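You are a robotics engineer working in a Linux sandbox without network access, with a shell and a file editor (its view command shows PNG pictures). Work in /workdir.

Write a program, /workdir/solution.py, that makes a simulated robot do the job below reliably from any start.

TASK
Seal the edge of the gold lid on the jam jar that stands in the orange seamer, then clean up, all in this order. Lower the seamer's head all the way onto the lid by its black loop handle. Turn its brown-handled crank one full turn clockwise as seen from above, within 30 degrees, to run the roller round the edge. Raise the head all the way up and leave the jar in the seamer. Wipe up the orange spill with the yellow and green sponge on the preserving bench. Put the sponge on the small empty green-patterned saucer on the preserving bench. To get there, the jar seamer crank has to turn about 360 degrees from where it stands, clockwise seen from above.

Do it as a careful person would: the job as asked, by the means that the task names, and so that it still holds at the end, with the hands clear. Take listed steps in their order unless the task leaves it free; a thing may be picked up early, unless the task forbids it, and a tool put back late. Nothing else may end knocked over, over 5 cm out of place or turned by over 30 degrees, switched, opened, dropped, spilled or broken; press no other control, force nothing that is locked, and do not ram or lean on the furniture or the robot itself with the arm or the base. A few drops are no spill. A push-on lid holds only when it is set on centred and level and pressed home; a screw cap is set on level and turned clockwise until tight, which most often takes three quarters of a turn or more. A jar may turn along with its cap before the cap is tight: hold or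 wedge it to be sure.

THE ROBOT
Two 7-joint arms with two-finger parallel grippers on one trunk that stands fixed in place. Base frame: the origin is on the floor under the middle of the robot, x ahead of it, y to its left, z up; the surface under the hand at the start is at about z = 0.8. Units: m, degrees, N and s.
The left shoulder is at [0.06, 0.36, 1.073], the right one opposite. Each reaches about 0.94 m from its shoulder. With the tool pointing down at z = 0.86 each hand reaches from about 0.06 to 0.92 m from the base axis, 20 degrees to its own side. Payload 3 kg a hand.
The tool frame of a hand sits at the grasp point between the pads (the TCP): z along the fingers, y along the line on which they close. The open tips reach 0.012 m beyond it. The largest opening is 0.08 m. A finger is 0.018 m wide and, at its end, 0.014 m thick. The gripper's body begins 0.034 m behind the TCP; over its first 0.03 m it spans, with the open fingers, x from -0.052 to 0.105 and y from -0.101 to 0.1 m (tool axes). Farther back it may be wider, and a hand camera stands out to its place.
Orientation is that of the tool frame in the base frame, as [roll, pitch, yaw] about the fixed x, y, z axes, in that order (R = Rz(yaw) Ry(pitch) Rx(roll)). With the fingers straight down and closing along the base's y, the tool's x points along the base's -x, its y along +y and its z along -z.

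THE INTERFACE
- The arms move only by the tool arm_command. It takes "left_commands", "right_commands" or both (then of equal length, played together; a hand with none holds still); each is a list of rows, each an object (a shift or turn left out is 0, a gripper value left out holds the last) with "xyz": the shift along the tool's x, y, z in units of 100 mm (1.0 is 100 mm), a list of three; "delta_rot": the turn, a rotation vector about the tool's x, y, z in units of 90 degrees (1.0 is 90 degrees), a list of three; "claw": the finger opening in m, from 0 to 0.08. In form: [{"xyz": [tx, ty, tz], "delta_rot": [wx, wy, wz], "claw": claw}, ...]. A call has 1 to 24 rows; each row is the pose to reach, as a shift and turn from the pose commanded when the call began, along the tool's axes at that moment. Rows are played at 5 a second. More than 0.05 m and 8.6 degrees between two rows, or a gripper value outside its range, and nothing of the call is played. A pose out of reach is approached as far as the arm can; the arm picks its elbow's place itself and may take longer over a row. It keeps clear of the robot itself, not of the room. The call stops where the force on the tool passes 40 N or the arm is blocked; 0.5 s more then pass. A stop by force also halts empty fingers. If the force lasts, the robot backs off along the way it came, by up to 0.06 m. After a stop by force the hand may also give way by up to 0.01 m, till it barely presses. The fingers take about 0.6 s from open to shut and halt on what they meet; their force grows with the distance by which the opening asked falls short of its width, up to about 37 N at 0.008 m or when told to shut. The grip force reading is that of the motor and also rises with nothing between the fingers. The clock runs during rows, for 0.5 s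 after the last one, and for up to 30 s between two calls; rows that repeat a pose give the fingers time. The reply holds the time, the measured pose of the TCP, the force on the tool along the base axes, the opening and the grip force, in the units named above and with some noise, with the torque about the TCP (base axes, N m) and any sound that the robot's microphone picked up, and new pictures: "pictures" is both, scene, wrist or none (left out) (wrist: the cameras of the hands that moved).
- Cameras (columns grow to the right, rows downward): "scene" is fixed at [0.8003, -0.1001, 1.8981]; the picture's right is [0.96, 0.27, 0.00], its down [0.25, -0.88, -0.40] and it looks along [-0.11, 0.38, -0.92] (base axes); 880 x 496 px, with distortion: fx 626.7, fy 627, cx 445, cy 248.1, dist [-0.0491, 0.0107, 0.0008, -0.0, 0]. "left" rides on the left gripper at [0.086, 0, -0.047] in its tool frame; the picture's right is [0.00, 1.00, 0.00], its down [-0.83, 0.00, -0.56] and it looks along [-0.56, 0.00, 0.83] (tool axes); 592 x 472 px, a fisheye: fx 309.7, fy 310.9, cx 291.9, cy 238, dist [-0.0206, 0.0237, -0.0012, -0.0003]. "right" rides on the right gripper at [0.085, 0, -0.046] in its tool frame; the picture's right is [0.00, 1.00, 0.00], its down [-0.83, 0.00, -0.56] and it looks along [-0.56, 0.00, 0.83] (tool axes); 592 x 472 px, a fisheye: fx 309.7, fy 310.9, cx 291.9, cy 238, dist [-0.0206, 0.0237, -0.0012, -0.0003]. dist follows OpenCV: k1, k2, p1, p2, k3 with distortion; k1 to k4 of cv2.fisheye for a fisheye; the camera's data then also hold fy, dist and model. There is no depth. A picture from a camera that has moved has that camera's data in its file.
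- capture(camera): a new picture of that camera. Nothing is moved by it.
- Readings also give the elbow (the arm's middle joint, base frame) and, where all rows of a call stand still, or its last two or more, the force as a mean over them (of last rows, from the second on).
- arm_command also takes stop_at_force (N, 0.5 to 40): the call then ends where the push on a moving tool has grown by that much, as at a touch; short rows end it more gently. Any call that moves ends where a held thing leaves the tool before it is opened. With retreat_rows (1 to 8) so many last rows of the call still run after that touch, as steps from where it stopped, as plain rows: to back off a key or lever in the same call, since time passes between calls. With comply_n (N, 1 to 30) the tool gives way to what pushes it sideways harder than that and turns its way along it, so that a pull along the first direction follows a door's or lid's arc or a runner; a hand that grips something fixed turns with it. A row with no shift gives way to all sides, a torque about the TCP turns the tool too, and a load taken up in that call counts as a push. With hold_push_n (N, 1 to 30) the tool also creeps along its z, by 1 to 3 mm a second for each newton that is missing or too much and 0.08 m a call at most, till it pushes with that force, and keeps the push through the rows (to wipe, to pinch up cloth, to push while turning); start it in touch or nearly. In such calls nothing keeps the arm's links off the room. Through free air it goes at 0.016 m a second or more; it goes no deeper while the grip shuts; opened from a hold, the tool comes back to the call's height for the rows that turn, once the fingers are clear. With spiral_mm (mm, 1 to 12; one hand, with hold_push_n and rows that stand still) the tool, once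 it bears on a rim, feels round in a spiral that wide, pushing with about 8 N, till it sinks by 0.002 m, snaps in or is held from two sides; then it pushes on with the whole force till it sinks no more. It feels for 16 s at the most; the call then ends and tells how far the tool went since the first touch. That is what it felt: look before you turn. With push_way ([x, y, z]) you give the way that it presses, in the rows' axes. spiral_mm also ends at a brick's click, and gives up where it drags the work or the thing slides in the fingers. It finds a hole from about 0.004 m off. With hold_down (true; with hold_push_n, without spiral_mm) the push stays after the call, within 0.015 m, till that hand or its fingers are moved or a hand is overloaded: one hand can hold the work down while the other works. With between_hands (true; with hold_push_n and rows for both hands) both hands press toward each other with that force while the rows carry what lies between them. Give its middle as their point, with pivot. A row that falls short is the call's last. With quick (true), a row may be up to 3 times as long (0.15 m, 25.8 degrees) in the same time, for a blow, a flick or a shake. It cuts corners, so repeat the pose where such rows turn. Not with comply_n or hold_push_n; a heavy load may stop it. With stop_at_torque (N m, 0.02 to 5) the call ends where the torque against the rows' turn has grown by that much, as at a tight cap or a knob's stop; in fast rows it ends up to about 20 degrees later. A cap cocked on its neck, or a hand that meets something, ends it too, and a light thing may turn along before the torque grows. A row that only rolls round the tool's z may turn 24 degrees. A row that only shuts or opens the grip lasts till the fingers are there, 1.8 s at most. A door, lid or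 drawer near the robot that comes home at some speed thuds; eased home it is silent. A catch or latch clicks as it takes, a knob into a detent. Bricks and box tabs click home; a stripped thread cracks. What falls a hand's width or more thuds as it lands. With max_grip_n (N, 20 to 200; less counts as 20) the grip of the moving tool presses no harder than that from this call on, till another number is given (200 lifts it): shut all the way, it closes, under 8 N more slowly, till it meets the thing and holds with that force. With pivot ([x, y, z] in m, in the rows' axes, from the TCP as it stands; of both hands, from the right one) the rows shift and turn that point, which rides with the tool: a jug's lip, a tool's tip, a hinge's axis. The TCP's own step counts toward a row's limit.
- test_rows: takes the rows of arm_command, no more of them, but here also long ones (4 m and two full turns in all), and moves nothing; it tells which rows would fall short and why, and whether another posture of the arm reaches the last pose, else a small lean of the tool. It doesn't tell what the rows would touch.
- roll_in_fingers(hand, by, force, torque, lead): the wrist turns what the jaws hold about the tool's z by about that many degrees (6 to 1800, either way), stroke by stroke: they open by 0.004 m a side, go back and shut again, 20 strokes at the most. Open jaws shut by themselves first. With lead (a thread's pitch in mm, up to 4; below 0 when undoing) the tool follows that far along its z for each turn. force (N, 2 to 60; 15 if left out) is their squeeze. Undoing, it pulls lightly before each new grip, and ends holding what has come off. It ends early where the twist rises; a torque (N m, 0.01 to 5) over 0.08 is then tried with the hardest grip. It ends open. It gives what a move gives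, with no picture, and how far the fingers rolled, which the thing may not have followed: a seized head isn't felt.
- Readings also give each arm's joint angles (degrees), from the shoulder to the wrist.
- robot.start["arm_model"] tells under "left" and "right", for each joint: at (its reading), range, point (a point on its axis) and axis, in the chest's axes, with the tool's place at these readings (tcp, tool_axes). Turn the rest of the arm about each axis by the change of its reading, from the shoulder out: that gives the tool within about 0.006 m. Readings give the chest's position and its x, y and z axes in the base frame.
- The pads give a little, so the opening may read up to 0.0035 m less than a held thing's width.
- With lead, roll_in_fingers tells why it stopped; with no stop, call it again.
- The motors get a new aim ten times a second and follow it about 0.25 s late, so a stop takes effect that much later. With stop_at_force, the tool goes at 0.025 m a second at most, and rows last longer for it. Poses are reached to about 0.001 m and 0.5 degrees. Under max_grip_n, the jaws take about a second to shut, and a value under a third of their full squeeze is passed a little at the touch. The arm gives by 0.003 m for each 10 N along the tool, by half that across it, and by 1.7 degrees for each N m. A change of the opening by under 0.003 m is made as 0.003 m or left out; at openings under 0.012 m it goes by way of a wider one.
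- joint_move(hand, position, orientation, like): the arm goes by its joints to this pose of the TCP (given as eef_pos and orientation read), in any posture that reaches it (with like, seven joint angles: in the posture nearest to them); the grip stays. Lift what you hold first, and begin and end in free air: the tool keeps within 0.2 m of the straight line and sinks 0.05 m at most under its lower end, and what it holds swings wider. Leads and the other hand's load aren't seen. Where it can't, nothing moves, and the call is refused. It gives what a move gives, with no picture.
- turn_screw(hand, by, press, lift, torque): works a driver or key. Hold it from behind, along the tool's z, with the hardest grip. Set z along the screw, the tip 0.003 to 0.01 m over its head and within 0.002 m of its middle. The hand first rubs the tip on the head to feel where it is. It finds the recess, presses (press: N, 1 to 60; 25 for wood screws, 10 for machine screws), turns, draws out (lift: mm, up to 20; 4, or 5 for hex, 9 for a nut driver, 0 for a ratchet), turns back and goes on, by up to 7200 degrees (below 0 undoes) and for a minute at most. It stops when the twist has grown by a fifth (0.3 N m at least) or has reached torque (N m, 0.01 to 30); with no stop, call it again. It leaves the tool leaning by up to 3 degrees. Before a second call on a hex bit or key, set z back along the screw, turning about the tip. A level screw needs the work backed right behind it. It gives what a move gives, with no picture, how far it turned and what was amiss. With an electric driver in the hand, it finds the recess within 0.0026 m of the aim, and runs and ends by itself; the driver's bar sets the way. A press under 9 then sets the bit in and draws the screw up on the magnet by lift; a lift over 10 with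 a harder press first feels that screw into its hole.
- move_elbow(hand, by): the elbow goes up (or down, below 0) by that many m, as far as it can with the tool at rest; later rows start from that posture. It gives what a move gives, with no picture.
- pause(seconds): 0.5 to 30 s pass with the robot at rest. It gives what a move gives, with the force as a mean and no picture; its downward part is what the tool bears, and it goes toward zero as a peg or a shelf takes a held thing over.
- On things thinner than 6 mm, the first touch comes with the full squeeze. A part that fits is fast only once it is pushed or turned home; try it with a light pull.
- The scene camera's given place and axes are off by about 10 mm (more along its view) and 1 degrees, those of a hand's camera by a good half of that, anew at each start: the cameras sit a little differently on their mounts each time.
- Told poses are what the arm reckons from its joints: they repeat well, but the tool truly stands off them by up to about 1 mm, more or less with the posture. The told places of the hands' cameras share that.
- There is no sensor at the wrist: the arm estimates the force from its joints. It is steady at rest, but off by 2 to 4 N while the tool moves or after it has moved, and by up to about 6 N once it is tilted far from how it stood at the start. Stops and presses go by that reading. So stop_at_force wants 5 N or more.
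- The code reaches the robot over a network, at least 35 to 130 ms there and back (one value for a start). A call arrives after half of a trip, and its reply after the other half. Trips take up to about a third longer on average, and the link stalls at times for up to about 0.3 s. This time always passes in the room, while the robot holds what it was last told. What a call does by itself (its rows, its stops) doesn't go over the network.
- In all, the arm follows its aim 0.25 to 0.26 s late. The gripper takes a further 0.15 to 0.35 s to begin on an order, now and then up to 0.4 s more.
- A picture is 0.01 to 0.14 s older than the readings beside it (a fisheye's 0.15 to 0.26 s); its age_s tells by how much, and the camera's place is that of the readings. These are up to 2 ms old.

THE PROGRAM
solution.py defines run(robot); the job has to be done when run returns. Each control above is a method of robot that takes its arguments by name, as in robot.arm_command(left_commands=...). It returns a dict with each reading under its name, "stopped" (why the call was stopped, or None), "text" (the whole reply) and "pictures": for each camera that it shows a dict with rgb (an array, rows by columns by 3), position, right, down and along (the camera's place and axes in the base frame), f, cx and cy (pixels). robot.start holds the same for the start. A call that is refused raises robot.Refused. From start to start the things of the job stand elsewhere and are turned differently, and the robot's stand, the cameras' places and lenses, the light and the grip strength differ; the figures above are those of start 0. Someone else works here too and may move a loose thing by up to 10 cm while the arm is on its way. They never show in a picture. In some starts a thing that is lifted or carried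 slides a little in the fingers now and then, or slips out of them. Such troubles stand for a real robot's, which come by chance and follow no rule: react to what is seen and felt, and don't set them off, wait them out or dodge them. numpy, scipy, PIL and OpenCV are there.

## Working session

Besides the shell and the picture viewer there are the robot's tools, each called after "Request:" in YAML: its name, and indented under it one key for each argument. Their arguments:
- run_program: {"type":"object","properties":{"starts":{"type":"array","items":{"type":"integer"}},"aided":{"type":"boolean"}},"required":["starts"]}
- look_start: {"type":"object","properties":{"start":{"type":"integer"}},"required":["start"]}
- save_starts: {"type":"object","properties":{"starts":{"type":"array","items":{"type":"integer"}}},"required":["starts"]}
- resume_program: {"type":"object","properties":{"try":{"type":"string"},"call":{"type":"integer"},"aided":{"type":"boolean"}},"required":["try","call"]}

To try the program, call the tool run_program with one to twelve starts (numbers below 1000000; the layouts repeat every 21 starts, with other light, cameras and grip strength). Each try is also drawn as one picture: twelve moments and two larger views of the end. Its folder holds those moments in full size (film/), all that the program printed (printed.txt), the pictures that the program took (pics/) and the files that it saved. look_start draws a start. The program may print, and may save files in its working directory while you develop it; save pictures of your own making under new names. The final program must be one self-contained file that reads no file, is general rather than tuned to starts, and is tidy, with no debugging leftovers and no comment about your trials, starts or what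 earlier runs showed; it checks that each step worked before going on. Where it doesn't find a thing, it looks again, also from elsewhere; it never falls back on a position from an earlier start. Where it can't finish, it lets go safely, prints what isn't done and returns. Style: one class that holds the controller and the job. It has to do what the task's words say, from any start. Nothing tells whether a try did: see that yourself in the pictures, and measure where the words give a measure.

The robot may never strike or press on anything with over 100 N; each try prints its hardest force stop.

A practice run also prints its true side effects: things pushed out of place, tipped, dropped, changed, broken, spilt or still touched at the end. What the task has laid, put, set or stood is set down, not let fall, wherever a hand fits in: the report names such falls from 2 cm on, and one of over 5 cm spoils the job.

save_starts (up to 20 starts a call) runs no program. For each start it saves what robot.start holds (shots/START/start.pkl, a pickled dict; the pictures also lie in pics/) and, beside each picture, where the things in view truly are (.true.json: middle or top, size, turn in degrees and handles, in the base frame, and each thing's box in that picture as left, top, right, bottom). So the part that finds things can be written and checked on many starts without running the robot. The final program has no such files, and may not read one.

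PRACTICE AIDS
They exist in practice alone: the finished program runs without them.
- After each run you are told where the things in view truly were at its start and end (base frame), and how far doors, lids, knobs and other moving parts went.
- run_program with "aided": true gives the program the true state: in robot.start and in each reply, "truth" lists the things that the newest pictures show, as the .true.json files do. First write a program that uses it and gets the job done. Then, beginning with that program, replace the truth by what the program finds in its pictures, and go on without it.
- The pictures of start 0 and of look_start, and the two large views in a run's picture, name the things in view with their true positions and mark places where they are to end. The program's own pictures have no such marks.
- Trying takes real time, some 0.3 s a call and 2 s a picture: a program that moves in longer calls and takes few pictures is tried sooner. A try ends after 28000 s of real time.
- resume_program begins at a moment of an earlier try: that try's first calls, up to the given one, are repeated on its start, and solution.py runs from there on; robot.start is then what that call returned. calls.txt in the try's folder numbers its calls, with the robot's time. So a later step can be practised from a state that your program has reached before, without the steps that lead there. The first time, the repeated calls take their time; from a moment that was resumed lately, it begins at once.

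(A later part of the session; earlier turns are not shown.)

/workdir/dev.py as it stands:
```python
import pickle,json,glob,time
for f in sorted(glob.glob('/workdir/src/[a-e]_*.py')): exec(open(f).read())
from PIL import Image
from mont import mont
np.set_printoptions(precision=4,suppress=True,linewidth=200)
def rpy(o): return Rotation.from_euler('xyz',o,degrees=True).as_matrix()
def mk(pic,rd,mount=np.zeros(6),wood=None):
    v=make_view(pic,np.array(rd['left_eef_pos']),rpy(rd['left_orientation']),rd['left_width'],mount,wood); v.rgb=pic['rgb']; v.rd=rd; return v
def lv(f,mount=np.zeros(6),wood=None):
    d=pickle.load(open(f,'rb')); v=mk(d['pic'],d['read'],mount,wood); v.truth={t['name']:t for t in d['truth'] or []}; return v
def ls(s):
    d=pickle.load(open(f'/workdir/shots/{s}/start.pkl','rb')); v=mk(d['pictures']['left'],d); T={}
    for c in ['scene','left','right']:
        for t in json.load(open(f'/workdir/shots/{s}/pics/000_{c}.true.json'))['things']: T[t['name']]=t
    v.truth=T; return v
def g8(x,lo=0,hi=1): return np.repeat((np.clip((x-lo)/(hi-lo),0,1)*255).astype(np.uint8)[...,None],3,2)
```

Request:
run_program:
  starts: [150,151,152,153,154,155,156,157,158,159,160,161]

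```text
start 150: the program ran to its end; ended at 326 s after 190 calls; force stops 0; side effects: none; picture: runs/024_start150/film.png
truly, at the start (base frame, m): jar seamer head middle [0.94, 0.297, 1.027], slid to 0.04 (shut 0.0, open 0.106); jar seamer crank middle [0.847, 0.283, 1.099], turned to 0.0 degrees (shut 0.0, open 360.0); sponge middle [0.571, 0.289, 0.816]; saucer middle [0.691, 0.051, 0.809], turned 177.0 degrees; fruit dryer dial middle [0.721, -0.35, 1.078], turned to 0.0 degrees (shut 0.0, open 180.0)
truly, at the end (base frame, m): jar seamer head middle [0.94, 0.297, 1.067], slid to 0.0 (shut 0.0, open 0.106); jar seamer crank middle [0.847, 0.282, 1.139], turned to 359.1 degrees (shut 0.0, open 360.0); sponge middle [0.691, 0.051, 0.822]; saucer middle [0.691, 0.051, 0.809], turned 177.0 degrees; open apricot jam jar middle [0.63, 0.44, 0.853], turned -90.0 degrees; fruit dryer dial middle [0.721, -0.35, 1.078], turned to 0.0 degrees (shut 0.0, open 180.0); canning lid middle [0.91, 0.29, 0.93], turned 0.0 degrees; open apricot jam jar middle [0.91, 0.29, 0.873], turned 0.0 degrees
truly, parts that move: jar seamer head slides from 0 (shut) to 106 (open) mm: 40 at the start, -0 to 104.2 on the way, 0 at the end; jar seamer crank turns from 0 (shut) to 360 (open) degrees: 0 at the start, 0 to 359.1 on the way, 359.1 at the end; fruit dryer dial turns from 0 (shut) to 180 (open) degrees: 0 at the start, 0 to 0 on the way, 0 at the end; tomato press crank turns from 0 (shut) to 360 (open) degrees: -0 at the start, -0 to -0 on the way, -0 at the end; fruit dryer door turns from 0 (shut) to 115 (open) degrees: 0 at the start, 0 to 0 on the way, 0 at the end; fruit dryer top tray slides from 0 (shut) to 190 (open) mm: 0 at the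 start, 0 to 0 on the way, 0 at the end
The lid is sealed, the spill is wiped up and the sponge lies on the saucer.

start 151: the program ran to its end; ended at 374 s after 197 calls; force stops 0; side effects: none; picture: runs/024_start151/film.png
truly, at the start (base frame, m): jar seamer head middle [0.89, 0.247, 1.027], slid to 0.04 (shut 0.0, open 0.106); jar seamer crank middle [0.797, 0.233, 1.099], turned to 0.0 degrees (shut 0.0, open 360.0); sponge middle [0.692, 0.381, 0.816]; saucer middle [0.658, 0.024, 0.809], turned -2.0 degrees; open apricot jam jar middle [0.58, 0.39, 0.853], turned -90.0 degrees
truly, at the end (base frame, m): jar seamer head middle [0.89, 0.247, 1.067], slid to 0.0 (shut 0.0, open 0.106); jar seamer crank middle [0.797, 0.23, 1.139], turned to 357.4 degrees (shut 0.0, open 360.0); sponge middle [0.657, 0.024, 0.822]; saucer middle [0.658, 0.024, 0.809], turned -2.0 degrees; open apricot jam jar middle [0.58, 0.39, 0.853], turned -90.0 degrees; fruit dryer dial middle [0.671, -0.4, 1.078], turned to 0.0 degrees (shut 0.0, open 180.0); canning lid middle [0.86, 0.24, 0.93], turned 0.0 degrees; open apricot jam jar middle [0.86, 0.24, 0.873], turned 0.0 degrees
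truly, parts that move: jar seamer head slides from 0 (shut) to 106 (open) mm: 40 at the start, -0 to 104.2 on the way, 0 at the end; jar seamer crank turns from 0 (shut) to 360 (open) degrees: 0 at the start, -0.1 to 357.4 on the way, 357.4 at the end; fruit dryer dial turns from 0 (shut) to 180 (open) degrees: 0 at the start, 0 to 0 on the way, 0 at the end; tomato press crank turns from 0 (shut) to 360 (open) degrees: -0 at the start, -0 to -0 on the way, -0 at the end; fruit dryer door turns from 0 (shut) to 115 (open) degrees: 0 at the start, 0 to 0 on the way, 0 at the end; fruit dryer top tray slides from 0 (shut) to 190 (open) mm: 0 at the start, 0 to 0 on the way, 0 at the end
The lid is sealed, the spill is wiped up and the sponge lies on the saucer.

start 152: the program ran to its end; ended at 359 s after 189 calls; force stops 0; side effects: none; picture: runs/024_start152/film.png
truly, at the start (base frame, m): jar seamer head middle [0.89, 0.297, 1.027], slid to 0.04 (shut 0.0, open 0.106); jar seamer crank middle [0.797, 0.283, 1.099], turned to 0.0 degrees (shut 0.0, open 360.0); sponge middle [0.5, 0.323, 0.816]; saucer middle [0.6, 0.06, 0.809], turned 0.0 degrees; fruit dryer dial middle [0.671, -0.35, 1.078], turned to 0.0 degrees (shut 0.0, open 180.0)
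truly, at the end (base frame, m): jar seamer head middle [0.89, 0.297, 1.067], slid to 0.0 (shut 0.0, open 0.106); jar seamer crank middle [0.797, 0.281, 1.139], turned to 358.8 degrees (shut 0.0, open 360.0); sponge middle [0.599, 0.061, 0.822]; saucer middle [0.6, 0.06, 0.809], turned 0.0 degrees; open apricot jam jar middle [0.58, 0.44, 0.853], turned -90.0 degrees; fruit dryer dial middle [0.671, -0.35, 1.078], turned to 0.0 degrees (shut 0.0, open 180.0); canning lid middle [0.86, 0.29, 0.93], turned 0.0 degrees; open apricot jam jar middle [0.86, 0.29, 0.873], turned 0.0 degrees
truly, parts that move: jar seamer head slides from 0 (shut) to 106 (open) mm: 40 at the start, -0 to 104.2 on the way, 0 at the end; jar seamer crank turns from 0 (shut) to 360 (open) degrees: 0 at the start, 0 to 358.8 on the way, 358.8 at the end; fruit dryer dial turns from 0 (shut) to 180 (open) degrees: 0 at the start, 0 to 0 on the way, 0 at the end; tomato press crank turns from 0 (shut) to 360 (open) degrees: -0 at the start, -0 to -0 on the way, -0 at the end; fruit dryer door turns from 0 (shut) to 115 (open) degrees: 0 at the start, 0 to 0 on the way, 0 at the end; fruit dryer top tray slides from 0 (shut) to 190 (open) mm: 0 at the start, 0 to 0 on the way, 0 at the end
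The lid is sealed, the spill is wiped up and the sponge lies on the saucer.

start 153: the program ran to its end; ended at 356 s after 186 calls; force stops 1, the hardest at 40 N; side effects: none; picture: runs/024_start153/film.png
truly, at the start (base frame, m): jar seamer head middle [0.94, 0.297, 1.027], slid to 0.04 (shut 0.0, open 0.106); jar seamer crank middle [0.847, 0.283, 1.099], turned to 0.0 degrees (shut 0.0, open 360.0); sponge middle [0.559, 0.333, 0.816]; saucer middle [0.65, 0.06, 0.809], turned 0.0 degrees; fruit dryer dial middle [0.721, -0.35, 1.078], turned to 0.0 degrees (shut 0.0, open 180.0); fruit dryer door middle [0.724, -0.256, 0.925], turned to 0.0 degrees (shut 0.0, open 115.0)
truly, at the end (base frame, m): jar seamer head middle [0.94, 0.297, 1.067], slid to 0.0 (shut 0.0, open 0.106); jar seamer crank middle [0.847, 0.281, 1.139], turned to 358.4 degrees (shut 0.0, open 360.0); sponge middle [0.65, 0.061, 0.822]; saucer middle [0.65, 0.06, 0.809], turned 0.0 degrees; open apricot jam jar middle [0.63, 0.44, 0.853], turned -90.0 degrees; fruit dryer dial middle [0.721, -0.35, 1.078], turned to 0.0 degrees (shut 0.0, open 180.0); canning lid middle [0.91, 0.29, 0.93], turned 0.0 degrees; open apricot jam jar middle [0.91, 0.29, 0.873], turned 0.0 degrees
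truly, parts that move: jar seamer head slides from 0 (shut) to 106 (open) mm: 40 at the start, -0 to 104.2 on the way, 0 at the end; jar seamer crank turns from 0 (shut) to 360 (open) degrees: 0 at the start, -0.6 to 358.4 on the way, 358.4 at the end; fruit dryer dial turns from 0 (shut) to 180 (open) degrees: 0 at the start, 0 to 0 on the way, 0 at the end; fruit dryer door turns from 0 (shut) to 115 (open) degrees: 0 at the start, 0 to 0 on the way, 0 at the end; tomato press crank turns from 0 (shut) to 360 (open) degrees: -0 at the start, -0 to -0 on the way, -0 at the end; fruit dryer middle tray slides from 0 (shut) to 190 (open) mm: 0 at the start, 0 to 0 on the way, 0 at the end; fruit dryer top tray slides from 0 (shut) to 190 (open) mm: 0 at the start, 0 to 0 on the way, 0 at the end
The lid is sealed, the spill is wiped up and the sponge lies on the saucer.

start 154: the program ran to its end; ended at 344 s after 189 calls; force stops 0; side effects: none; picture: runs/024_start154/film.png
truly, at the start (base frame, m): jar seamer head middle [0.94, 0.297, 1.027], slid to 0.04 (shut 0.0, open 0.106); jar seamer crank middle [0.847, 0.283, 1.099], turned to 0.0 degrees (shut 0.0, open 360.0); sponge middle [0.751, 0.519, 0.816]; saucer middle [0.68, 0.066, 0.809], turned 167.0 degrees; fruit dryer dial middle [0.721, -0.35, 1.078], turned to 0.0 degrees (shut 0.0, open 180.0)
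truly, at the end (base frame, m): jar seamer head middle [0.94, 0.297, 1.067], slid to 0.0 (shut 0.0, open 0.106); jar seamer crank middle [0.847, 0.281, 1.139], turned to 358.7 degrees (shut 0.0, open 360.0); sponge middle [0.68, 0.069, 0.822]; saucer middle [0.68, 0.066, 0.809], turned 167.0 degrees; open apricot jam jar middle [0.63, 0.44, 0.853], turned -90.0 degrees; fruit dryer dial middle [0.721, -0.35, 1.078], turned to 0.0 degrees (shut 0.0, open 180.0); canning lid middle [0.91, 0.29, 0.93], turned 0.0 degrees; open apricot jam jar middle [0.91, 0.29, 0.873], turned 0.0 degrees
truly, parts that move: jar seamer head slides from 0 (shut) to 106 (open) mm: 40 at the start, -0 to 104.2 on the way, 0 at the end; jar seamer crank turns from 0 (shut) to 360 (open) degrees: 0 at the start, 0 to 358.7 on the way, 358.7 at the end; fruit dryer dial turns from 0 (shut) to 180 (open) degrees: 0 at the start, 0 to 0 on the way, 0 at the end; tomato press crank turns from 0 (shut) to 360 (open) degrees: -0 at the start, -0 to -0 on the way, -0 at the end; fruit dryer door turns from 0 (shut) to 115 (open) degrees: 0 at the start, 0 to 0 on the way, 0 at the end; fruit dryer middle tray slides from 0 (shut) to 190 (open) mm: 0 at the start, 0 to 0 on the way, 0 at the end; fruit dryer top tray slides from 0 (shut) to 190 (open) mm: 0 at the start, 0 to 0 on the way, 0 at the end
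The lid is sealed, the spill is wiped up and the sponge lies on the saucer.

start 155: the program ran to its end; ended at 340 s after 185 calls; force stops 0; side effects: none; picture: runs/024_start155/film.png
truly, at the start (base frame, m): jar seamer head middle [0.94, 0.297, 1.027], slid to 0.04 (shut 0.0, open 0.106); jar seamer crank middle [0.847, 0.283, 1.099], turned to 0.0 degrees (shut 0.0, open 360.0); sponge middle [0.59, 0.317, 0.816]; saucer middle [0.599, 0.074, 0.809], turned -83.0 degrees; open apricot jam jar middle [0.63, 0.44, 0.853], turned -90.0 degrees
truly, at the end (base frame, m): jar seamer head middle [0.94, 0.297, 1.067], slid to 0.0 (shut 0.0, open 0.106); jar seamer crank middle [0.847, 0.28, 1.139], turned to 357.3 degrees (shut 0.0, open 360.0); sponge middle [0.599, 0.074, 0.822]; saucer middle [0.599, 0.074, 0.809], turned -83.0 degrees; open apricot jam jar middle [0.63, 0.44, 0.853], turned -90.0 degrees; fruit dryer dial middle [0.721, -0.35, 1.078], turned to 0.0 degrees (shut 0.0, open 180.0); canning lid middle [0.91, 0.29, 0.93], turned 0.0 degrees; open apricot jam jar middle [0.91, 0.29, 0.873], turned 0.0 degrees
truly, parts that move: jar seamer head slides from 0 (shut) to 106 (open) mm: 40 at the start, -0 to 104.2 on the way, 0 at the end; jar seamer crank turns from 0 (shut) to 360 (open) degrees: 0 at the start, -0.6 to 357.3 on the way, 357.3 at the end; fruit dryer dial turns from 0 (shut) to 180 (open) degrees: 0 at the start, 0 to 0 on the way, 0 at the end; tomato press crank turns from 0 (shut) to 360 (open) degrees: -0 at the start, -0 to -0 on the way, -0 at the end; fruit dryer door turns from 0 (shut) to 115 (open) degrees: 0 at the start, 0 to 0 on the way, 0 at the end; fruit dryer top tray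 slides from 0 (shut) to 190 (open) mm: 0 at the start, 0 to 0 on the way, 0 at the end
The lid is sealed, the spill is wiped up and the sponge lies on the saucer.

start 156: the program ran to its end; ended at 373 s after 202 calls; force stops 0; side effects: none; picture: runs/024_start156/film.png
truly, at the start (base frame, m): jar seamer head middle [0.89, 0.297, 1.027], slid to 0.04 (shut 0.0, open 0.106); jar seamer crank middle [0.797, 0.283, 1.099], turned to 0.0 degrees (shut 0.0, open 360.0); sponge middle [0.698, 0.379, 0.816]; saucer middle [0.547, 0.074, 0.809], turned -171.0 degrees; fruit dryer dial middle [0.671, -0.35, 1.078], turned to 0.0 degrees (shut 0.0, open 180.0)
truly, at the end (base frame, m): jar seamer head middle [0.89, 0.297, 1.067], slid to 0.0 (shut 0.0, open 0.106); jar seamer crank middle [0.797, 0.281, 1.139], turned to 358.4 degrees (shut 0.0, open 360.0); sponge middle [0.547, 0.077, 0.822]; saucer middle [0.547, 0.074, 0.809], turned -171.0 degrees; open apricot jam jar middle [0.58, 0.44, 0.853], turned -90.0 degrees; fruit dryer dial middle [0.671, -0.35, 1.078], turned to 0.0 degrees (shut 0.0, open 180.0); canning lid middle [0.86, 0.29, 0.93], turned 0.0 degrees; open apricot jam jar middle [0.86, 0.29, 0.873], turned 0.0 degrees
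truly, parts that move: jar seamer head slides from 0 (shut) to 106 (open) mm: 40 at the start, -0 to 104.2 on the way, 0 at the end; jar seamer crank turns from 0 (shut) to 360 (open) degrees: 0 at the start, 0 to 358.4 on the way, 358.4 at the end; fruit dryer dial turns from 0 (shut) to 180 (open) degrees: 0 at the start, 0 to 0 on the way, 0 at the end; tomato press crank turns from 0 (shut) to 360 (open) degrees: -0 at the start, -0 to -0 on the way, -0 at the end; fruit dryer door turns from 0 (shut) to 115 (open) degrees: 0 at the start, 0 to 0 on the way, 0 at the end; fruit dryer top tray slides from 0 (shut) to 190 (open) mm: 0 at the start, 0 to 0 on the way, 0 at the end
The lid is sealed, the spill is wiped up and the sponge lies on the saucer.

start 157: the program ran to its end; ended at 348 s after 188 calls; force stops 0; side effects: none; picture: runs/024_start157/film.png
truly, at the start (base frame, m): jar seamer head middle [0.94, 0.297, 1.027], slid to 0.04 (shut 0.0, open 0.106); jar seamer crank middle [0.847, 0.283, 1.099], turned to 0.0 degrees (shut 0.0, open 360.0); sponge middle [0.562, 0.278, 0.816]; saucer middle [0.65, 0.06, 0.809], turned 0.0 degrees
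truly, at the end (base frame, m): jar seamer head middle [0.94, 0.297, 1.067], slid to 0.0 (shut 0.0, open 0.106); jar seamer crank middle [0.847, 0.282, 1.139], turned to 359.8 degrees (shut 0.0, open 360.0); sponge middle [0.65, 0.061, 0.822]; saucer middle [0.65, 0.06, 0.809], turned 0.0 degrees; open apricot jam jar middle [0.63, 0.44, 0.853], turned -90.0 degrees; fruit dryer dial middle [0.721, -0.35, 1.078], turned to 0.0 degrees (shut 0.0, open 180.0); canning lid middle [0.91, 0.29, 0.93], turned 0.0 degrees; open apricot jam jar middle [0.91, 0.29, 0.873], turned 0.0 degrees
truly, parts that move: jar seamer head slides from 0 (shut) to 106 (open) mm: 40 at the start, -0 to 104.2 on the way, 0 at the end; jar seamer crank turns from 0 (shut) to 360 (open) degrees: 0 at the start, 0 to 359.8 on the way, 359.8 at the end; fruit dryer dial turns from 0 (shut) to 180 (open) degrees: 0 at the start, 0 to 0 on the way, 0 at the end; tomato press crank turns from 0 (shut) to 360 (open) degrees: -0 at the start, -0 to -0 on the way, -0 at the end; fruit dryer door turns from 0 (shut) to 115 (open) degrees: 0 at the start, 0 to 0 on the way, 0 at the end; fruit dryer top tray slides from 0 (shut) to 190 (open) mm: 0 at the start, 0 to 0 on the way, 0 at the end
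The lid is sealed, the spill is wiped up and the sponge lies on the saucer.

start 158: the program ran to its end; ended at 357 s after 195 calls; force stops 0; side effects: none; picture: runs/024_start158/film.png
truly, at the start (base frame, m): jar seamer head middle [0.89, 0.347, 1.027], slid to 0.04 (shut 0.0, open 0.106); jar seamer crank middle [0.797, 0.333, 1.099], turned to 0.0 degrees (shut 0.0, open 360.0); sponge middle [0.533, 0.333, 0.816]; saucer middle [0.552, 0.128, 0.809], turned -90.0 degrees; fruit dryer dial middle [0.671, -0.3, 1.078], turned to 0.0 degrees (shut 0.0, open 180.0)
truly, at the end (base frame, m): jar seamer head middle [0.89, 0.347, 1.067], slid to 0.0 (shut 0.0, open 0.106); jar seamer crank middle [0.797, 0.331, 1.139], turned to 358.7 degrees (shut 0.0, open 360.0); sponge middle [0.553, 0.128, 0.822]; saucer middle [0.552, 0.128, 0.809], turned -90.0 degrees; open apricot jam jar middle [0.58, 0.49, 0.853], turned -90.0 degrees; fruit dryer dial middle [0.671, -0.3, 1.078], turned to 0.0 degrees (shut 0.0, open 180.0); canning lid middle [0.86, 0.34, 0.93], turned 0.0 degrees; open apricot jam jar middle [0.86, 0.34, 0.873], turned 0.0 degrees
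truly, parts that move: jar seamer head slides from 0 (shut) to 106 (open) mm: 40 at the start, -0 to 104.2 on the way, 0 at the end; jar seamer crank turns from 0 (shut) to 360 (open) degrees: 0 at the start, 0 to 358.7 on the way, 358.7 at the end; fruit dryer dial turns from 0 (shut) to 180 (open) degrees: 0 at the start, 0 to 0 on the way, 0 at the end; tomato press crank turns from 0 (shut) to 360 (open) degrees: -0 at the start, -0 to -0 on the way, -0 at the end; fruit dryer door turns from 0 (shut) to 115 (open) degrees: 0 at the start, 0 to 0 on the way, 0 at the end; fruit dryer bottom tray slides from 0 (shut) to 190 (open) mm: 0 at the start, 0 to 0 on the way, 0 at the end; fruit dryer top tray slides from 0 (shut) to 190 (open) mm: 0 at the start, 0 to 0 on the way, 0 at the end
The lid is sealed, the spill is wiped up and the sponge lies on the saucer.

start 159: the program ran to its end; ended at 338 s after 186 calls; force stops 0; side effects: none; picture: runs/024_start159/film.png
truly, at the start (base frame, m): jar seamer head middle [0.94, 0.297, 1.027], slid to 0.04 (shut 0.0, open 0.106); jar seamer crank middle [0.847, 0.283, 1.099], turned to 0.0 degrees (shut 0.0, open 360.0); sponge middle [0.56, 0.222, 0.816]; saucer middle [0.65, 0.06, 0.809], turned 0.0 degrees
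truly, at the end (base frame, m): jar seamer head middle [0.94, 0.297, 1.067], slid to 0.0 (shut 0.0, open 0.106); jar seamer crank middle [0.847, 0.28, 1.139], turned to 357.9 degrees (shut 0.0, open 360.0); sponge middle [0.651, 0.059, 0.822]; saucer middle [0.65, 0.06, 0.809], turned 0.0 degrees; open apricot jam jar middle [0.63, 0.44, 0.853], turned -90.0 degrees; fruit dryer dial middle [0.721, -0.35, 1.078], turned to 0.0 degrees (shut 0.0, open 180.0); canning lid middle [0.91, 0.29, 0.93], turned 0.0 degrees; open apricot jam jar middle [0.91, 0.29, 0.873], turned 0.0 degrees
truly, parts that move: jar seamer head slides from 0 (shut) to 106 (open) mm: 40 at the start, -0 to 104.2 on the way, 0 at the end; jar seamer crank turns from 0 (shut) to 360 (open) degrees: 0 at the start, 0 to 357.9 on the way, 357.9 at the end; fruit dryer dial turns from 0 (shut) to 180 (open) degrees: 0 at the start, 0 to 0 on the way, 0 at the end; tomato press crank turns from 0 (shut) to 360 (open) degrees: -0 at the start, -0 to -0 on the way, -0 at the end; fruit dryer door turns from 0 (shut) to 115 (open) degrees: 0 at the start, 0 to 0 on the way, 0 at the end; fruit dryer middle tray slides from 0 (shut) to 190 (open) mm: 0 at the start, 0 to 0 on the way, 0 at the end; fruit dryer top tray slides from 0 (shut) to 190 (open) mm: 0 at the start, 0 to 0 on the way, 0 at the end
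The lid is sealed, the spill is wiped up and the sponge lies on the saucer.

start 160: the program ran to its end; ended at 363 s after 199 calls; force stops 0; side effects: none; picture: runs/024_start160/film.png
truly, at the start (base frame, m): jar seamer head middle [0.89, 0.247, 1.027], slid to 0.04 (shut 0.0, open 0.106); jar seamer crank middle [0.797, 0.233, 1.099], turned to 0.0 degrees (shut 0.0, open 360.0); sponge middle [0.606, 0.288, 0.816]; saucer middle [0.571, 0.024, 0.809], turned -175.0 degrees
truly, at the end (base frame, m): jar seamer head middle [0.89, 0.247, 1.067], slid to 0.0 (shut 0.0, open 0.106); jar seamer crank middle [0.797, 0.231, 1.139], turned to 358.7 degrees (shut 0.0, open 360.0); sponge middle [0.57, 0.026, 0.822]; saucer middle [0.571, 0.024, 0.809], turned -175.0 degrees; open apricot jam jar middle [0.58, 0.39, 0.853], turned -90.0 degrees; fruit dryer dial middle [0.671, -0.4, 1.078], turned to 0.0 degrees (shut 0.0, open 180.0); canning lid middle [0.86, 0.24, 0.93], turned 0.0 degrees; open apricot jam jar middle [0.86, 0.24, 0.873], turned 0.0 degrees
truly, parts that move: jar seamer head slides from 0 (shut) to 106 (open) mm: 40 at the start, -0 to 104.2 on the way, 0 at the end; jar seamer crank turns from 0 (shut) to 360 (open) degrees: 0 at the start, 0 to 358.7 on the way, 358.7 at the end; fruit dryer dial turns from 0 (shut) to 180 (open) degrees: 0 at the start, 0 to 0 on the way, 0 at the end; tomato press crank turns from 0 (shut) to 360 (open) degrees: -0 at the start, -0 to -0 on the way, -0 at the end; fruit dryer door turns from 0 (shut) to 115 (open) degrees: 0 at the start, 0 to 0 on the way, 0 at the end; fruit dryer top tray slides from 0 (shut) to 190 (open) mm: 0 at the start, 0 to 0 on the way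, 0 at the end
The lid is sealed, the spill is wiped up and the sponge lies on the saucer.

start 161: the program ran to its end; ended at 339 s after 197 calls; force stops 0; side effects: none; picture: runs/024_start161/film.png
truly, at the start (base frame, m): jar seamer head middle [0.89, 0.247, 1.027], slid to 0.04 (shut 0.0, open 0.106); jar seamer crank middle [0.797, 0.233, 1.099], turned to 0.0 degrees (shut 0.0, open 360.0); sponge middle [0.595, 0.277, 0.816]; saucer middle [0.543, 0.027, 0.809], turned 12.0 degrees; fruit dryer dial middle [0.671, -0.4, 1.078], turned to 0.0 degrees (shut 0.0, open 180.0); fruit dryer door middle [0.674, -0.306, 0.925], turned to 0.0 degrees (shut 0.0, open 115.0); open apricot jam jar middle [0.58, 0.39, 0.853], turned -90.0 degrees; salt bag middle [0.943, -0.104, 1.489], turned -83.0 degrees
truly, at the end (base frame, m): jar seamer head middle [0.89, 0.247, 1.067], slid to 0.0 (shut 0.0, open 0.106); jar seamer crank middle [0.797, 0.23, 1.139], turned to 358.1 degrees (shut 0.0, open 360.0); sponge middle [0.543, 0.029, 0.822]; saucer middle [0.543, 0.027, 0.809], turned 12.0 degrees; open apricot jam jar middle [0.58, 0.39, 0.853], turned -90.0 degrees; fruit dryer dial middle [0.671, -0.4, 1.078], turned to 0.0 degrees (shut 0.0, open 180.0); canning lid middle [0.86, 0.24, 0.93], turned 0.0 degrees; open apricot jam jar middle [0.86, 0.24, 0.873], turned 0.0 degrees
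truly, parts that move: jar seamer head slides from 0 (shut) to 106 (open) mm: 40 at the start, -0 to 104.2 on the way, 0 at the end; jar seamer crank turns from 0 (shut) to 360 (open) degrees: 0 at the start, -0.7 to 358.1 on the way, 358.1 at the end; fruit dryer dial turns from 0 (shut) to 180 (open) degrees: 0 at the start, 0 to 0 on the way, 0 at the end; fruit dryer door turns from 0 (shut) to 115 (open) degrees: 0 at the start, 0 to 0 on the way, 0 at the end; tomato press crank turns from 0 (shut) to 360 (open) degrees: -0 at the start, -0 to -0 on the way, -0 at the end; fruit dryer top tray slides from 0 (shut) to 190 (open) mm: 0 at the start, 0 to 0 on the way, 0 at the end
The lid is sealed, the spill is wiped up and the sponge lies on the saucer.
```

```bash
cd /workdir; cat spill.py; python spill.py runs/024_*; head -c 1500 runs/024_start153/calls.txt; echo; tail -45 runs/024_start153/calls.txt | cut -c1-260
```

```text
import sys
exec(open('dev.py').read())
from PIL import ImageDraw
def vw(f):
    j=json.load(open(f[:-3]+'json')); j['rgb']=np.array(Image.open(f).convert('RGB'))
    v=make_view(j,np.zeros(3),np.eye(3),.08,np.zeros(6)); v.rgb=j['rgb']; return v
cols=[]
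for d in sys.argv[1:]:
    fs=sorted(glob.glob(d+'/pics/*_left.png')); last=vw(fs[-2])
    first=next(v for v in map(vw,fs[9:]) if np.linalg.norm(v.position-last.position)<.01)
    c=spot_seamer(vw(fs[0])); c=c if c is not None else spot_seamer(vw(fs[1]))
    P=at_height(grid(c[:2]+[-.208,-.072],.1,.001),BENCH)[::-1,::-1]
    ims=[]
    for v in (first,last):
        px=project(v,P).astype(np.float32); ims.append(cv2.remap(v.rgb,px[...,0],px[...,1],cv2.INTER_CUBIC))
    im=Image.fromarray(np.vstack(ims)); ImageDraw.Draw(im).text((3,3),d.split('start')[1],fill=(0,0,255)); cols.append(np.array(im))
while len(cols)%6: cols.append(cols[0]*0)
Image.fromarray(np.vstack([np.hstack(cols[i:i+6]) for i in range(0,len(cols),6)])).save('v/a.png')
1 2.8 s arm_command
2 6.7 s arm_command
3 7.8 s pause
4 7.9 s capture
5 11.4 s arm_command
6 12.6 s pause
7 12.7 s capture
8 16.9 s arm_command
9 18.1 s pause
10 18.2 s capture
11 20.1 s arm_command
12 21.2 s pause
13 21.3 s capture
14 27.7 s arm_command
15 28.9 s pause
16 29.0 s capture
17 32.5 s arm_command
18 34.3 s arm_command
19 35.5 s pause
20 35.6 s capture
21 37.4 s arm_command
22 39.4 s arm_command
23 41.1 s arm_command
24 45.0 s arm_command
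25 46.4 s arm_command
26 48.2 s arm_command
27 49.9 s arm_command
28 51.1 s arm_command
29 52.2 s pause
30 52.4 s capture
31 54.8 s arm_command
32 58.4 s arm_command
33 61.9 s arm_command
34 63.3 s arm_command
35 65.5 s arm_command
36 67.6 s arm_command
37 69.6 s arm_command
38 71.4 s arm_command
39 73.7 s arm_command
40 75.7 s arm_command
41 77.7 s arm_command
42 79.6 s arm_command
43 81.8 s arm_command
44 83.8 s arm_command
45 86.1 s arm_command
46 87.9 s arm_command
47 90.2 s arm_command
48 92.2 s arm_command
49 94.6 s arm_command
50 96.5 s arm_command
51 98.7 s arm_command
52 100.7 s arm_command
53 102.8 s arm_command
54 104.6 s arm_command
55 107.0 s arm_command
56 109.0 s arm_command
57 111.1 s arm_command
58 113.1 s arm_command
59 115.5 s arm_command
60 117.6 s arm_command
61 119.6 s arm_command
62 121.4 s arm_command
63 123.7 s arm_command
64 125.8 s arm_command
65 127.9 s arm_command
66 129.8 s arm_command
67 132.4 s arm_command
68 134.4 s arm_command
69 136.7 s arm_command
70 138.5 s arm_command
71 141.0 s arm_command
7
142 273.0 s arm_command
143 274.1 s pause
144 274.3 s capture
145 278.1 s arm_command
146 279.3 s pause
147 279.4 s capture
148 283.7 s arm_command
149 287.8 s arm_command
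150 288.9 s pause
151 289.0 s capture
152 293.0 s arm_command
153 294.2 s pause
154 294.3 s capture
155 297.2 s arm_command
156 301.0 s arm_command
157 302.2 s arm_command
158 304.3 s arm_command
159 307.0 s arm_command
160 308.2 s arm_command
161 311.5 s arm_command
162 314.7 s arm_command
163 315.9 s arm_command
164 319.2 s arm_command
165 322.4 s arm_command
166 323.7 s arm_command
167 324.7 s arm_command
168 326.3 s arm_command
169 327.5 s pause
170 327.6 s capture
171 332.5 s arm_command
172 333.6 s pause
173 333.8 s capture
174 335.9 s arm_command
175 337.5 s arm_command
176 339.3 s arm_command
177 341.7 s arm_command
178 344.4 s arm_command
179 345.5 s pause
180 345.6 s capture
181 349.1 s arm_command
182 350.2 s pause
183 350.5 s capture
184 354.2 s arm_command
185 355.4 s pause
186 355.5 s capture
```

View /workdir/runs/024_start153/film.png

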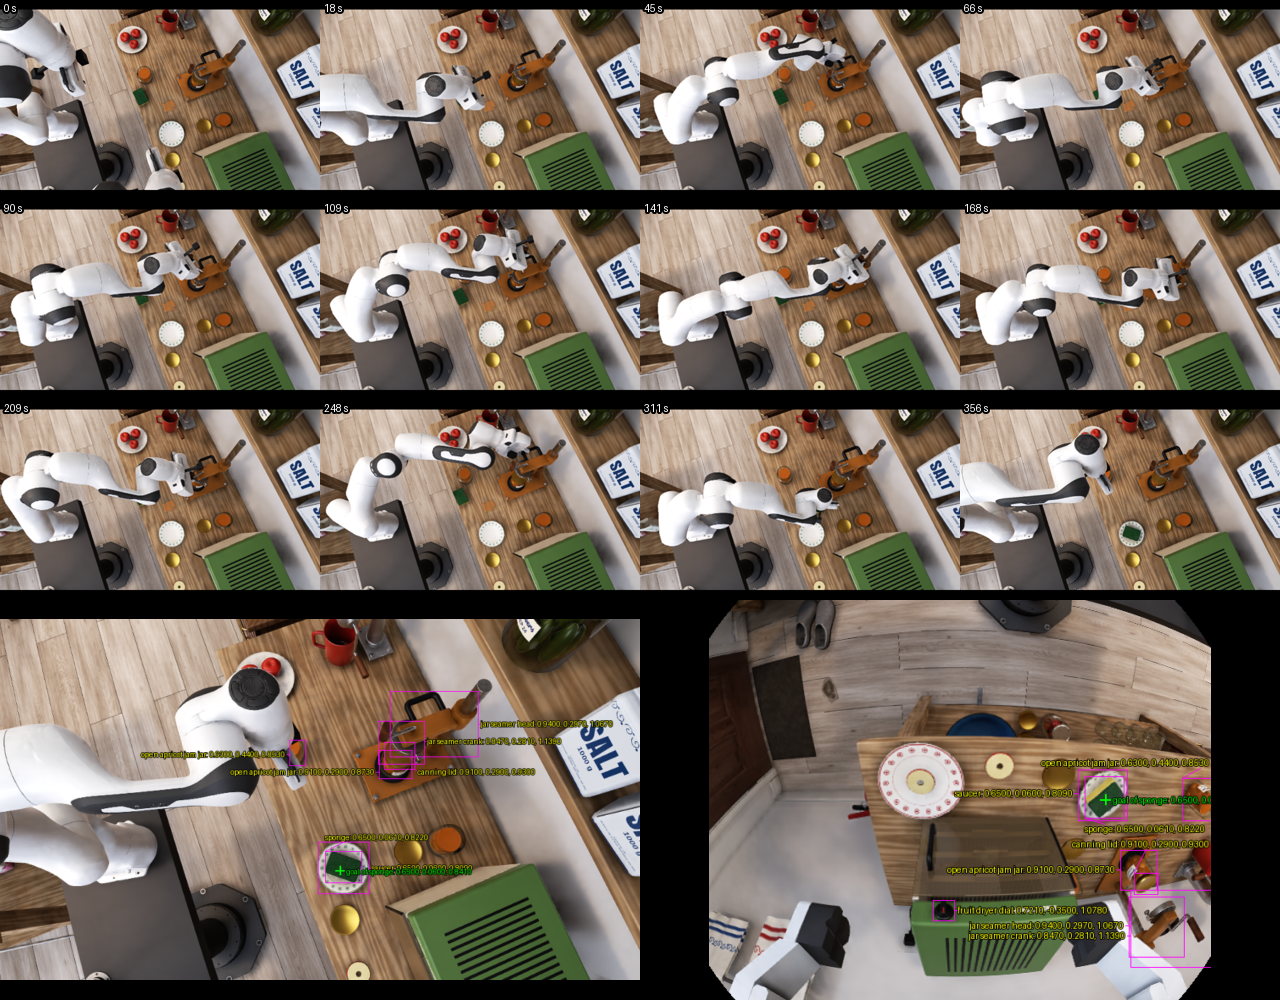

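View /workdir/v/a.png

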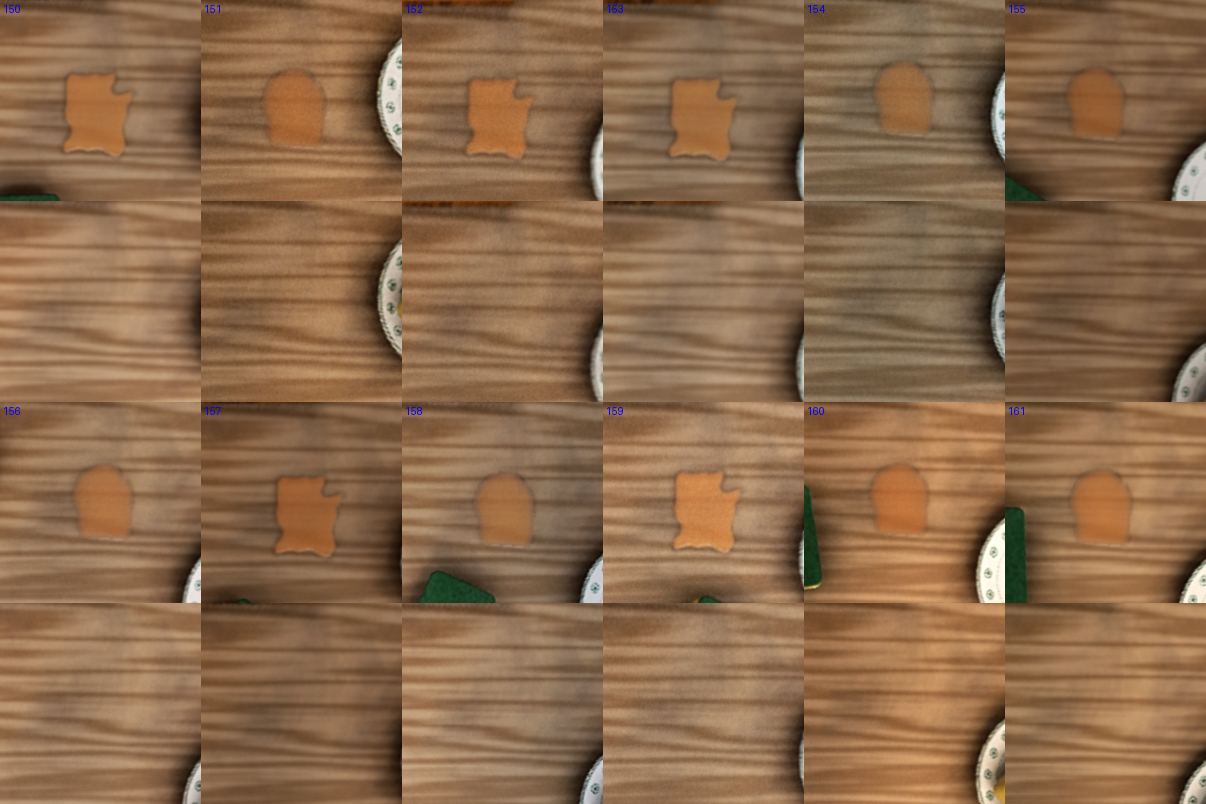

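```bash
cd /workdir && python - <<'E'
for s in (153,159,157,150,155):
    L=[l.split() for l in open(f'runs/024_start{s}/calls.txt')]
    t=[float(l[1]) for l in L]
    print(s,' '.join(f"{l[0]}{l[3][0]}:{b-a:.1f}" for l,a,b in list(zip(L[1:],t,t[1:]))[98:150]))
    print()
E
cat debug.py | head -60
```

```text
153 100a:2.0 101a:2.5 102a:1.8 103a:2.5 104a:2.1 105a:2.0 106a:1.6 107a:2.3 108a:2.0 109a:2.1 110a:1.2 111a:1.8 112a:1.7 113p:1.1 114c:0.2 115a:2.0 116p:1.1 117c:0.1 118a:3.5 119a:3.0 120p:1.1 121c:0.2 122a:2.5 123a:2.0 124a:1.2 125a:4.8 126a:1.1 127a:1.0 128a:1.0 129a:1.1 130a:2.3 131a:1.6 132a:1.0 133a:1.3 134p:1.1 135c:0.1 136a:1.9 137a:3.0 138j:3.9 139a:1.2 140p:1.2 141c:0.1 142a:3.4 143p:1.1 144c:0.2 145a:3.8 146p:1.2 147c:0.1 148a:4.3 149a:4.1 150p:1.1 151c:0.1

159 100a:1.9 101a:2.2 102a:1.8 103a:2.3 104a:2.0 105a:1.9 106a:1.6 107a:2.3 108a:2.0 109a:1.8 110a:1.1 111a:1.8 112a:1.6 113p:1.0 114c:0.1 115a:1.9 116p:1.1 117c:0.0 118a:3.4 119a:2.2 120p:1.1 121c:0.0 122a:1.6 123a:2.0 124a:2.1 125a:4.8 126a:0.9 127a:1.0 128a:0.9 129a:1.0 130a:1.6 131a:1.5 132a:1.2 133p:1.1 134c:0.1 135a:1.8 136a:3.1 137a:0.9 138j:3.8 139a:1.1 140p:1.1 141c:0.1 142a:3.0 143p:1.2 144c:0.1 145a:3.3 146p:1.1 147c:0.1 148a:4.2 149a:2.1 150p:1.1 151c:0.1

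157 100a:2.2 101a:2.0 102a:2.1 103a:1.7 104a:2.2 105a:2.0 106a:2.0 107a:1.6 108a:2.2 109a:2.0 110a:2.2 111a:1.2 112a:1.8 113a:1.6 114a:1.0 115p:1.1 116c:0.1 117a:1.9 118p:1.1 119c:0.1 120a:3.5 121a:2.2 122p:1.1 123c:0.1 124a:1.6 125a:2.0 126a:1.8 127a:4.8 128a:1.0 129a:1.0 130a:1.0 131a:1.0 132a:1.0 133a:2.4 134a:1.6 135a:1.4 136p:1.0 137c:0.1 138a:1.9 139a:3.0 140j:3.8 141a:1.2 142p:1.1 143c:0.1 144a:3.4 145p:1.1 146c:0.1 147a:3.5 148p:1.1 149c:0.1 150a:4.1 151a:2.0

150 100a:1.9 101a:2.0 102a:1.7 103a:1.6 104a:1.9 105a:2.0 106a:1.5 107a:1.7 108a:2.0 109a:2.0 110a:1.1 111a:1.8 112a:1.5 113p:1.1 114c:0.0 115a:2.0 116p:1.0 117c:0.1 118a:3.5 119a:2.0 120a:0.9 121p:1.1 122c:0.0 123a:1.6 124a:1.9 125a:1.6 126a:4.7 127a:1.0 128a:0.9 129a:1.0 130a:0.9 131a:0.9 132a:2.4 133a:1.6 134a:1.1 135p:1.1 136c:0.0 137a:1.8 138a:2.9 139j:2.9 140a:1.2 141p:1.0 142c:0.1 143a:3.3 144p:1.0 145c:0.1 146a:3.5 147p:1.1 148c:0.0 149a:4.1 150a:1.2 151p:1.0

155 100a:1.9 101a:2.0 102a:1.7 103a:2.4 104a:1.9 105a:2.2 106a:1.6 107a:2.3 108a:2.0 109a:1.9 110a:1.2 111a:1.7 112a:1.7 113p:1.0 114c:0.1 115a:2.0 116p:1.0 117c:0.1 118a:3.4 119a:2.1 120p:1.1 121c:0.1 122a:1.6 123a:1.9 124a:2.4 125a:4.7 126a:1.0 127a:0.9 128a:1.0 129a:0.9 130a:1.6 131a:1.6 132a:1.1 133p:1.1 134c:0.0 135a:1.9 136a:3.0 137j:3.0 138a:1.1 139p:1.1 140c:0.0 141a:3.5 142p:1.0 143c:0.1 144a:3.4 145p:1.0 146c:0.1 147a:4.1 148a:2.5 149p:1.1 150c:0.0 151a:4.0



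# ---- development only
import pickle, sys
_logf=open('log.txt','w')
def log(*a): print(*a,file=_logf,flush=True)
class Spy:
    def __init__(s, robot):
        s.job=None; s.r=robot; s.start=robot.start; s.Refused=robot.Refused; s.n=0; s.k=0; s.last=robot.start
        if robot.start.get('pictures',{}).get('left') is not None: s.dump(robot.start['pictures']['left'],robot.start.get('truth'))
    def dump(s,pic,truth):
        job=getattr(s,'job',None)
        pickle.dump({'pic':pic,'truth':truth,'mount':None if job is None else job.mount,'wood':None if job is None else job.wood,'seamer':None if job is None else job.seamer,'read':{k:v for k,v in s.last.items() if k not in('pictures','truth')}},open('w%02d.pkl'%s.k,'wb')); s.k+=1
    def __getattr__(s,name):
        def call(**kw):
            r=getattr(s.r,name)(**kw); s.n+=1
            f=sys._getframe(1); st=[]
            while f and f.f_code.co_name!='run': st.append(f.f_code.co_name); f=f.f_back
            where='<'.join(x for x in st if x not in('play','clean_up'))
            if name=='capture': log(s.n,'PIC w%02d'%s.k,where,[(t['name'][:3],t['centre']) for t in r.get('truth') or [] if t['name'] in('sponge','saucer')]); s.dump(r['pictures']['left'],r.get('truth')); return r
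            s.last=r
            if name=='pause': return r
            extra=[x[:110] for x in r['text'].split('\n') if not x.startswith(('left_','right_','chest','t:','left joints allow','right joints allow'))]
            log(s.n,where,'t',r['t'],'p',r['left_eef_pos'],'F',r['left_ft_force'],'w',r['left_width'],'e',np.round(r['left_elbow'],2).tolist(),'q',np.round(r['left_joint angles']).astype(int).tolist(),[t['now'] for t in r.get('truth',[]) if 'seamer' in t['name']] or '',extra or '')
            return r
        return call
def traced(f,name):
    def g(*a,**k):
        r=f(*a,**k)
        if name=='find_spill': log('   =',name,[(round(len(p)*.04,1),p.mean(0).round(3).tolist()) for p in r[:4]])
        else: log('   =',name,' '.join(repr(r).replace('array','').replace('np.float64','').replace('np.float32','').split())[:230])
        return r
    return g
np.set_printoptions(precision=4,suppress=True)
for _n in ('spot_seamer','calibrate','fit_plate','fit_head','fit_knob','find_sponge','find_saucer','find_spill'): globals()[_n]=traced(globals()[_n],_n)
for _n in ('best_nudge','route','plan_wipe','wind'): setattr(SeamerJob,_n,traced(getattr(SeamerJob,_n),_n))
def run(robot):
    s=Spy(robot); s.job=SeamerJob(s); s.job.run()
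```

```bash
cd /workdir && python - <<'E'
import glob
for d in sorted(glob.glob('runs/024_*')):
    L=[l.split() for l in open(d+'/calls.txt')]
    t=[float(l[1]) for l in L]
    print(d[-3:],' '.join(f"{l[0]}{l[3][0]}:{b-a:.1f}" for l,a,b in list(zip(L[1:],t,t[1:]))[18:32]))
E
grep -h "push_head_down" runs/02[123]_*/log.txt | cut -c1-330 | tail -22
cat > solution.py <<'E'
def run(robot):
    print(robot.start["stopped"]); print(robot.start["text"][:900])
E
```

```text
150 20c:0.0 21a:1.8 22a:1.9 23a:1.6 24a:3.8 25a:1.3 26a:2.4 27a:1.8 28a:1.1 29p:1.1 30c:0.0 31a:2.2 32a:3.5 33a:3.4
151 20c:0.1 21a:1.6 22a:2.0 23a:2.2 24a:3.9 25a:1.3 26a:1.5 27a:1.6 28a:1.2 29p:1.1 30c:0.1 31a:2.2 32a:3.7 33a:3.4
152 20c:0.1 21a:1.9 22a:2.0 23a:1.7 24a:4.0 25a:1.3 26a:2.1 27a:1.8 28a:1.1 29a:1.3 30p:1.2 31c:0.2 32a:2.3 33a:3.6
153 20c:0.1 21a:1.8 22a:2.0 23a:1.7 24a:3.9 25a:1.4 26a:1.8 27a:1.7 28a:1.2 29p:1.1 30c:0.2 31a:2.4 32a:3.6 33a:3.5
154 20c:0.1 21a:1.7 22a:2.0 23a:1.8 24a:3.8 25a:1.3 26a:2.1 27a:1.8 28a:1.2 29p:1.1 30c:0.1 31a:2.2 32a:3.6 33a:3.4
155 20c:0.0 21a:1.6 22a:1.9 23a:2.4 24a:3.9 25a:1.3 26a:2.4 27a:1.7 28a:1.2 29p:1.0 30c:0.1 31a:2.2 32a:3.5 33a:3.4
156 20c:0.1 21a:1.6 22a:2.0 23a:1.6 24a:4.0 25a:1.4 26a:1.6 27a:1.6 28a:1.2 29p:1.1 30c:0.1 31a:2.2 32a:3.7 33a:3.4
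157 20c:0.1 21a:1.7 22a:2.1 23a:1.6 24a:3.9 25a:1.3 26a:2.9 27a:1.8 28a:1.0 29a:1.2 30p:1.1 31c:0.1 32a:2.2 33a:3.6
158 20c:0.1 21a:1.6 22a:2.1 23a:1.6 24a:4.0 25a:1.4 26a:2.0 27a:1.9 28a:1.2 29p:1.1 30c:0.2 31a:2.3 32a:3.6 33a:3.4
159 20c:0.1 21a:1.6 22a:1.9 23a:2.2 24a:4.0 25a:1.3 26a:2.4 27a:1.7 28a:1.2 29p:1.0 30c:0.1 31a:2.2 32a:3.5 33a:3.4
160 20c:0.0 21a:1.6 22a:2.0 23a:2.0 24a:3.7 25a:1.3 26a:1.6 27a:1.6 28a:1.1 29p:1.1 30c:0.0 31a:2.2 32a:3.6 33a:3.3
161 20c:0.0 21a:1.6 22a:1.9 23a:1.6 24a:3.9 25a:1.3 26a:2.0 27a:1.5 28a:1.2 29p:1.0 30c:0.1 31a:2.2 32a:3.6 33a:3.3
24 feel<push_head_down<slide_head<lower_head t 45.6 p [0.8839, 0.3605, 0.9748] F [-7.6, -2.6, -2.5] w 0.0197 e [0.34, 0.34, 1.24] q [9, 44, -17, 82, 106, 42, -207]  ['stopped in row 9 (left hand): the force on the tool changed by as much as was asked; the commanded pose now li']
24 feel<push_head_down<slide_head<lower_head t 46.1 p [0.9341, 0.3638, 0.9758] F [-1.8, -0.7, 2.1] w 0.0203 e [0.36, 0.4, 1.19] q [-13, 55, 17, 66, 76, 27, -196]  ['stopped in row 9 (left hand): the force on the tool changed by as much as was asked; the commanded pose now li']
24 feel<push_head_down<slide_head<lower_head t 45.0 p [0.8848, 0.3101, 0.9734] F [-6.9, -1.1, 1.5] w 0.0191 e [0.34, 0.31, 1.24] q [16, 45, -21, 82, 110, 40, -206]  ['stopped in row 9 (left hand): the force on the tool changed by as much as was asked; the commanded pose now li']
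24 feel<push_head_down<slide_head<lower_head t 44.4 p [0.8869, 0.3613, 0.9744] F [-7.0, -1.3, 1.5] w 0.0202 e [0.34, 0.33, 1.24] q [12, 46, -22, 82, 109, 44, -206]  ['stopped in row 9 (left hand): the force on the tool changed by as much as was asked; the commanded pose now li']
24 feel<push_head_down<slide_head<lower_head t 44.8 p [0.8852, 0.3116, 0.9749] F [-0.5, -1.7, 1.1] w 0.0202 e [0.34, 0.32, 1.25] q [12, 44, -15, 82, 108, 38, -208]  ['stopped in row 9 (left hand): the force on the tool changed by as much as was asked; the commanded pose now li']
24 feel<push_head_down<slide_head<lower_head t 44.4 p [0.8848, 0.311, 0.9743] F [-1.8, 3.7, 1.4] w 0.02 e [0.34, 0.3, 1.24] q [19, 46, -26, 83, 113, 42, -206]  ['stopped in row 9 (left hand): the force on the tool changed by as much as was asked; the commanded pose now li']
24 feel<push_head_down<slide_head<lower_head t 44.8 p [0.8831, 0.3117, 0.9753] F [0.1, -0.7, -0.2] w 0.0198 e [0.33, 0.31, 1.24] q [15, 44, -20, 83, 110, 39, -207]  ['stopped in row 9 (left hand): the force on the tool changed by as much as was asked; the commanded pose now li']
24 feel<push_head_down<slide_head<lower_head t 46.9 p [0.9338, 0.3606, 0.9746] F [-0.7, -1.1, 1.0] w 0.0192 e [0.36, 0.41, 1.19] q [-15, 55, 20, 66, 73, 26, -196]  ['stopped in row 8 (left hand): the force on the tool changed by as much as was asked; the commanded pose now li']
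24 feel<push_head_down<slide_head<lower_head t 45.3 p [0.9339, 0.3626, 0.9758] F [-2.8, -0.3, 1.0] w 0.0201 e [0.36, 0.4, 1.19] q [-11, 54, 13, 65, 79, 29, -197]  ['stopped in row 9 (left hand): the force on the tool changed by as much as was asked; the commanded pose now li']
24 feel<push_head_down<slide_head<lower_head t 45.5 p [0.9353, 0.3605, 0.9739] F [-4.2, -3.4, 1.5] w 0.0197 e [0.36, 0.39, 1.19] q [-7, 54, 7, 64, 83, 32, -197]  ['stopped in row 9 (left hand): the force on the tool changed by as much as was asked; the commanded pose now li']
24 feel<push_head_down<slide_head<lower_head t 46.0 p [0.9334, 0.361, 0.9738] F [-2.1, -0.5, -0.3] w 0.0192 e [0.36, 0.41, 1.19] q [-15, 55, 21, 66, 73, 26, -196]  ['stopped in row 9 (left hand): the force on the tool changed by as much as was asked; the commanded pose now li']
24 feel<push_head_down<slide_head<lower_head t 43.8 p [0.8836, 0.3117, 0.9749] F [0.3, -2.2, -0.1] w 0.0197 e [0.33, 0.31, 1.24] q [17, 45, -22, 83, 112, 40, -207]  ['stopped in row 9 (left hand): the force on the tool changed by as much as was asked; the commanded pose now li']
24 play2<feel<push_head_down<slide_head<lower_head t 46.3 p [0.9339, 0.363, 0.9745] F [-5.4, -0.7, 3.7] w 0.0202 e [0.36, 0.4, 1.19] q [-12, 55, 16, 65, 78, 28, -197] [0.1042, 0.0] ['stopped in row 9 (left hand): the force on the tool changed by as much as was asked; the commanded pose now li']
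25 play2<feel<push_head_down<slide_head<lower_head t 47.6 p [0.9338, 0.363, 0.9744] F [-4.1, -1.2, 2.7] w 0.0199 e [0.36, 0.4, 1.19] q [-13, 55, 16, 65, 78, 28, -199] [0.1042, 0.0] ['stopped in row 2 (left hand): the force on the tool changed by as much as was asked; the commanded pose now li']
```

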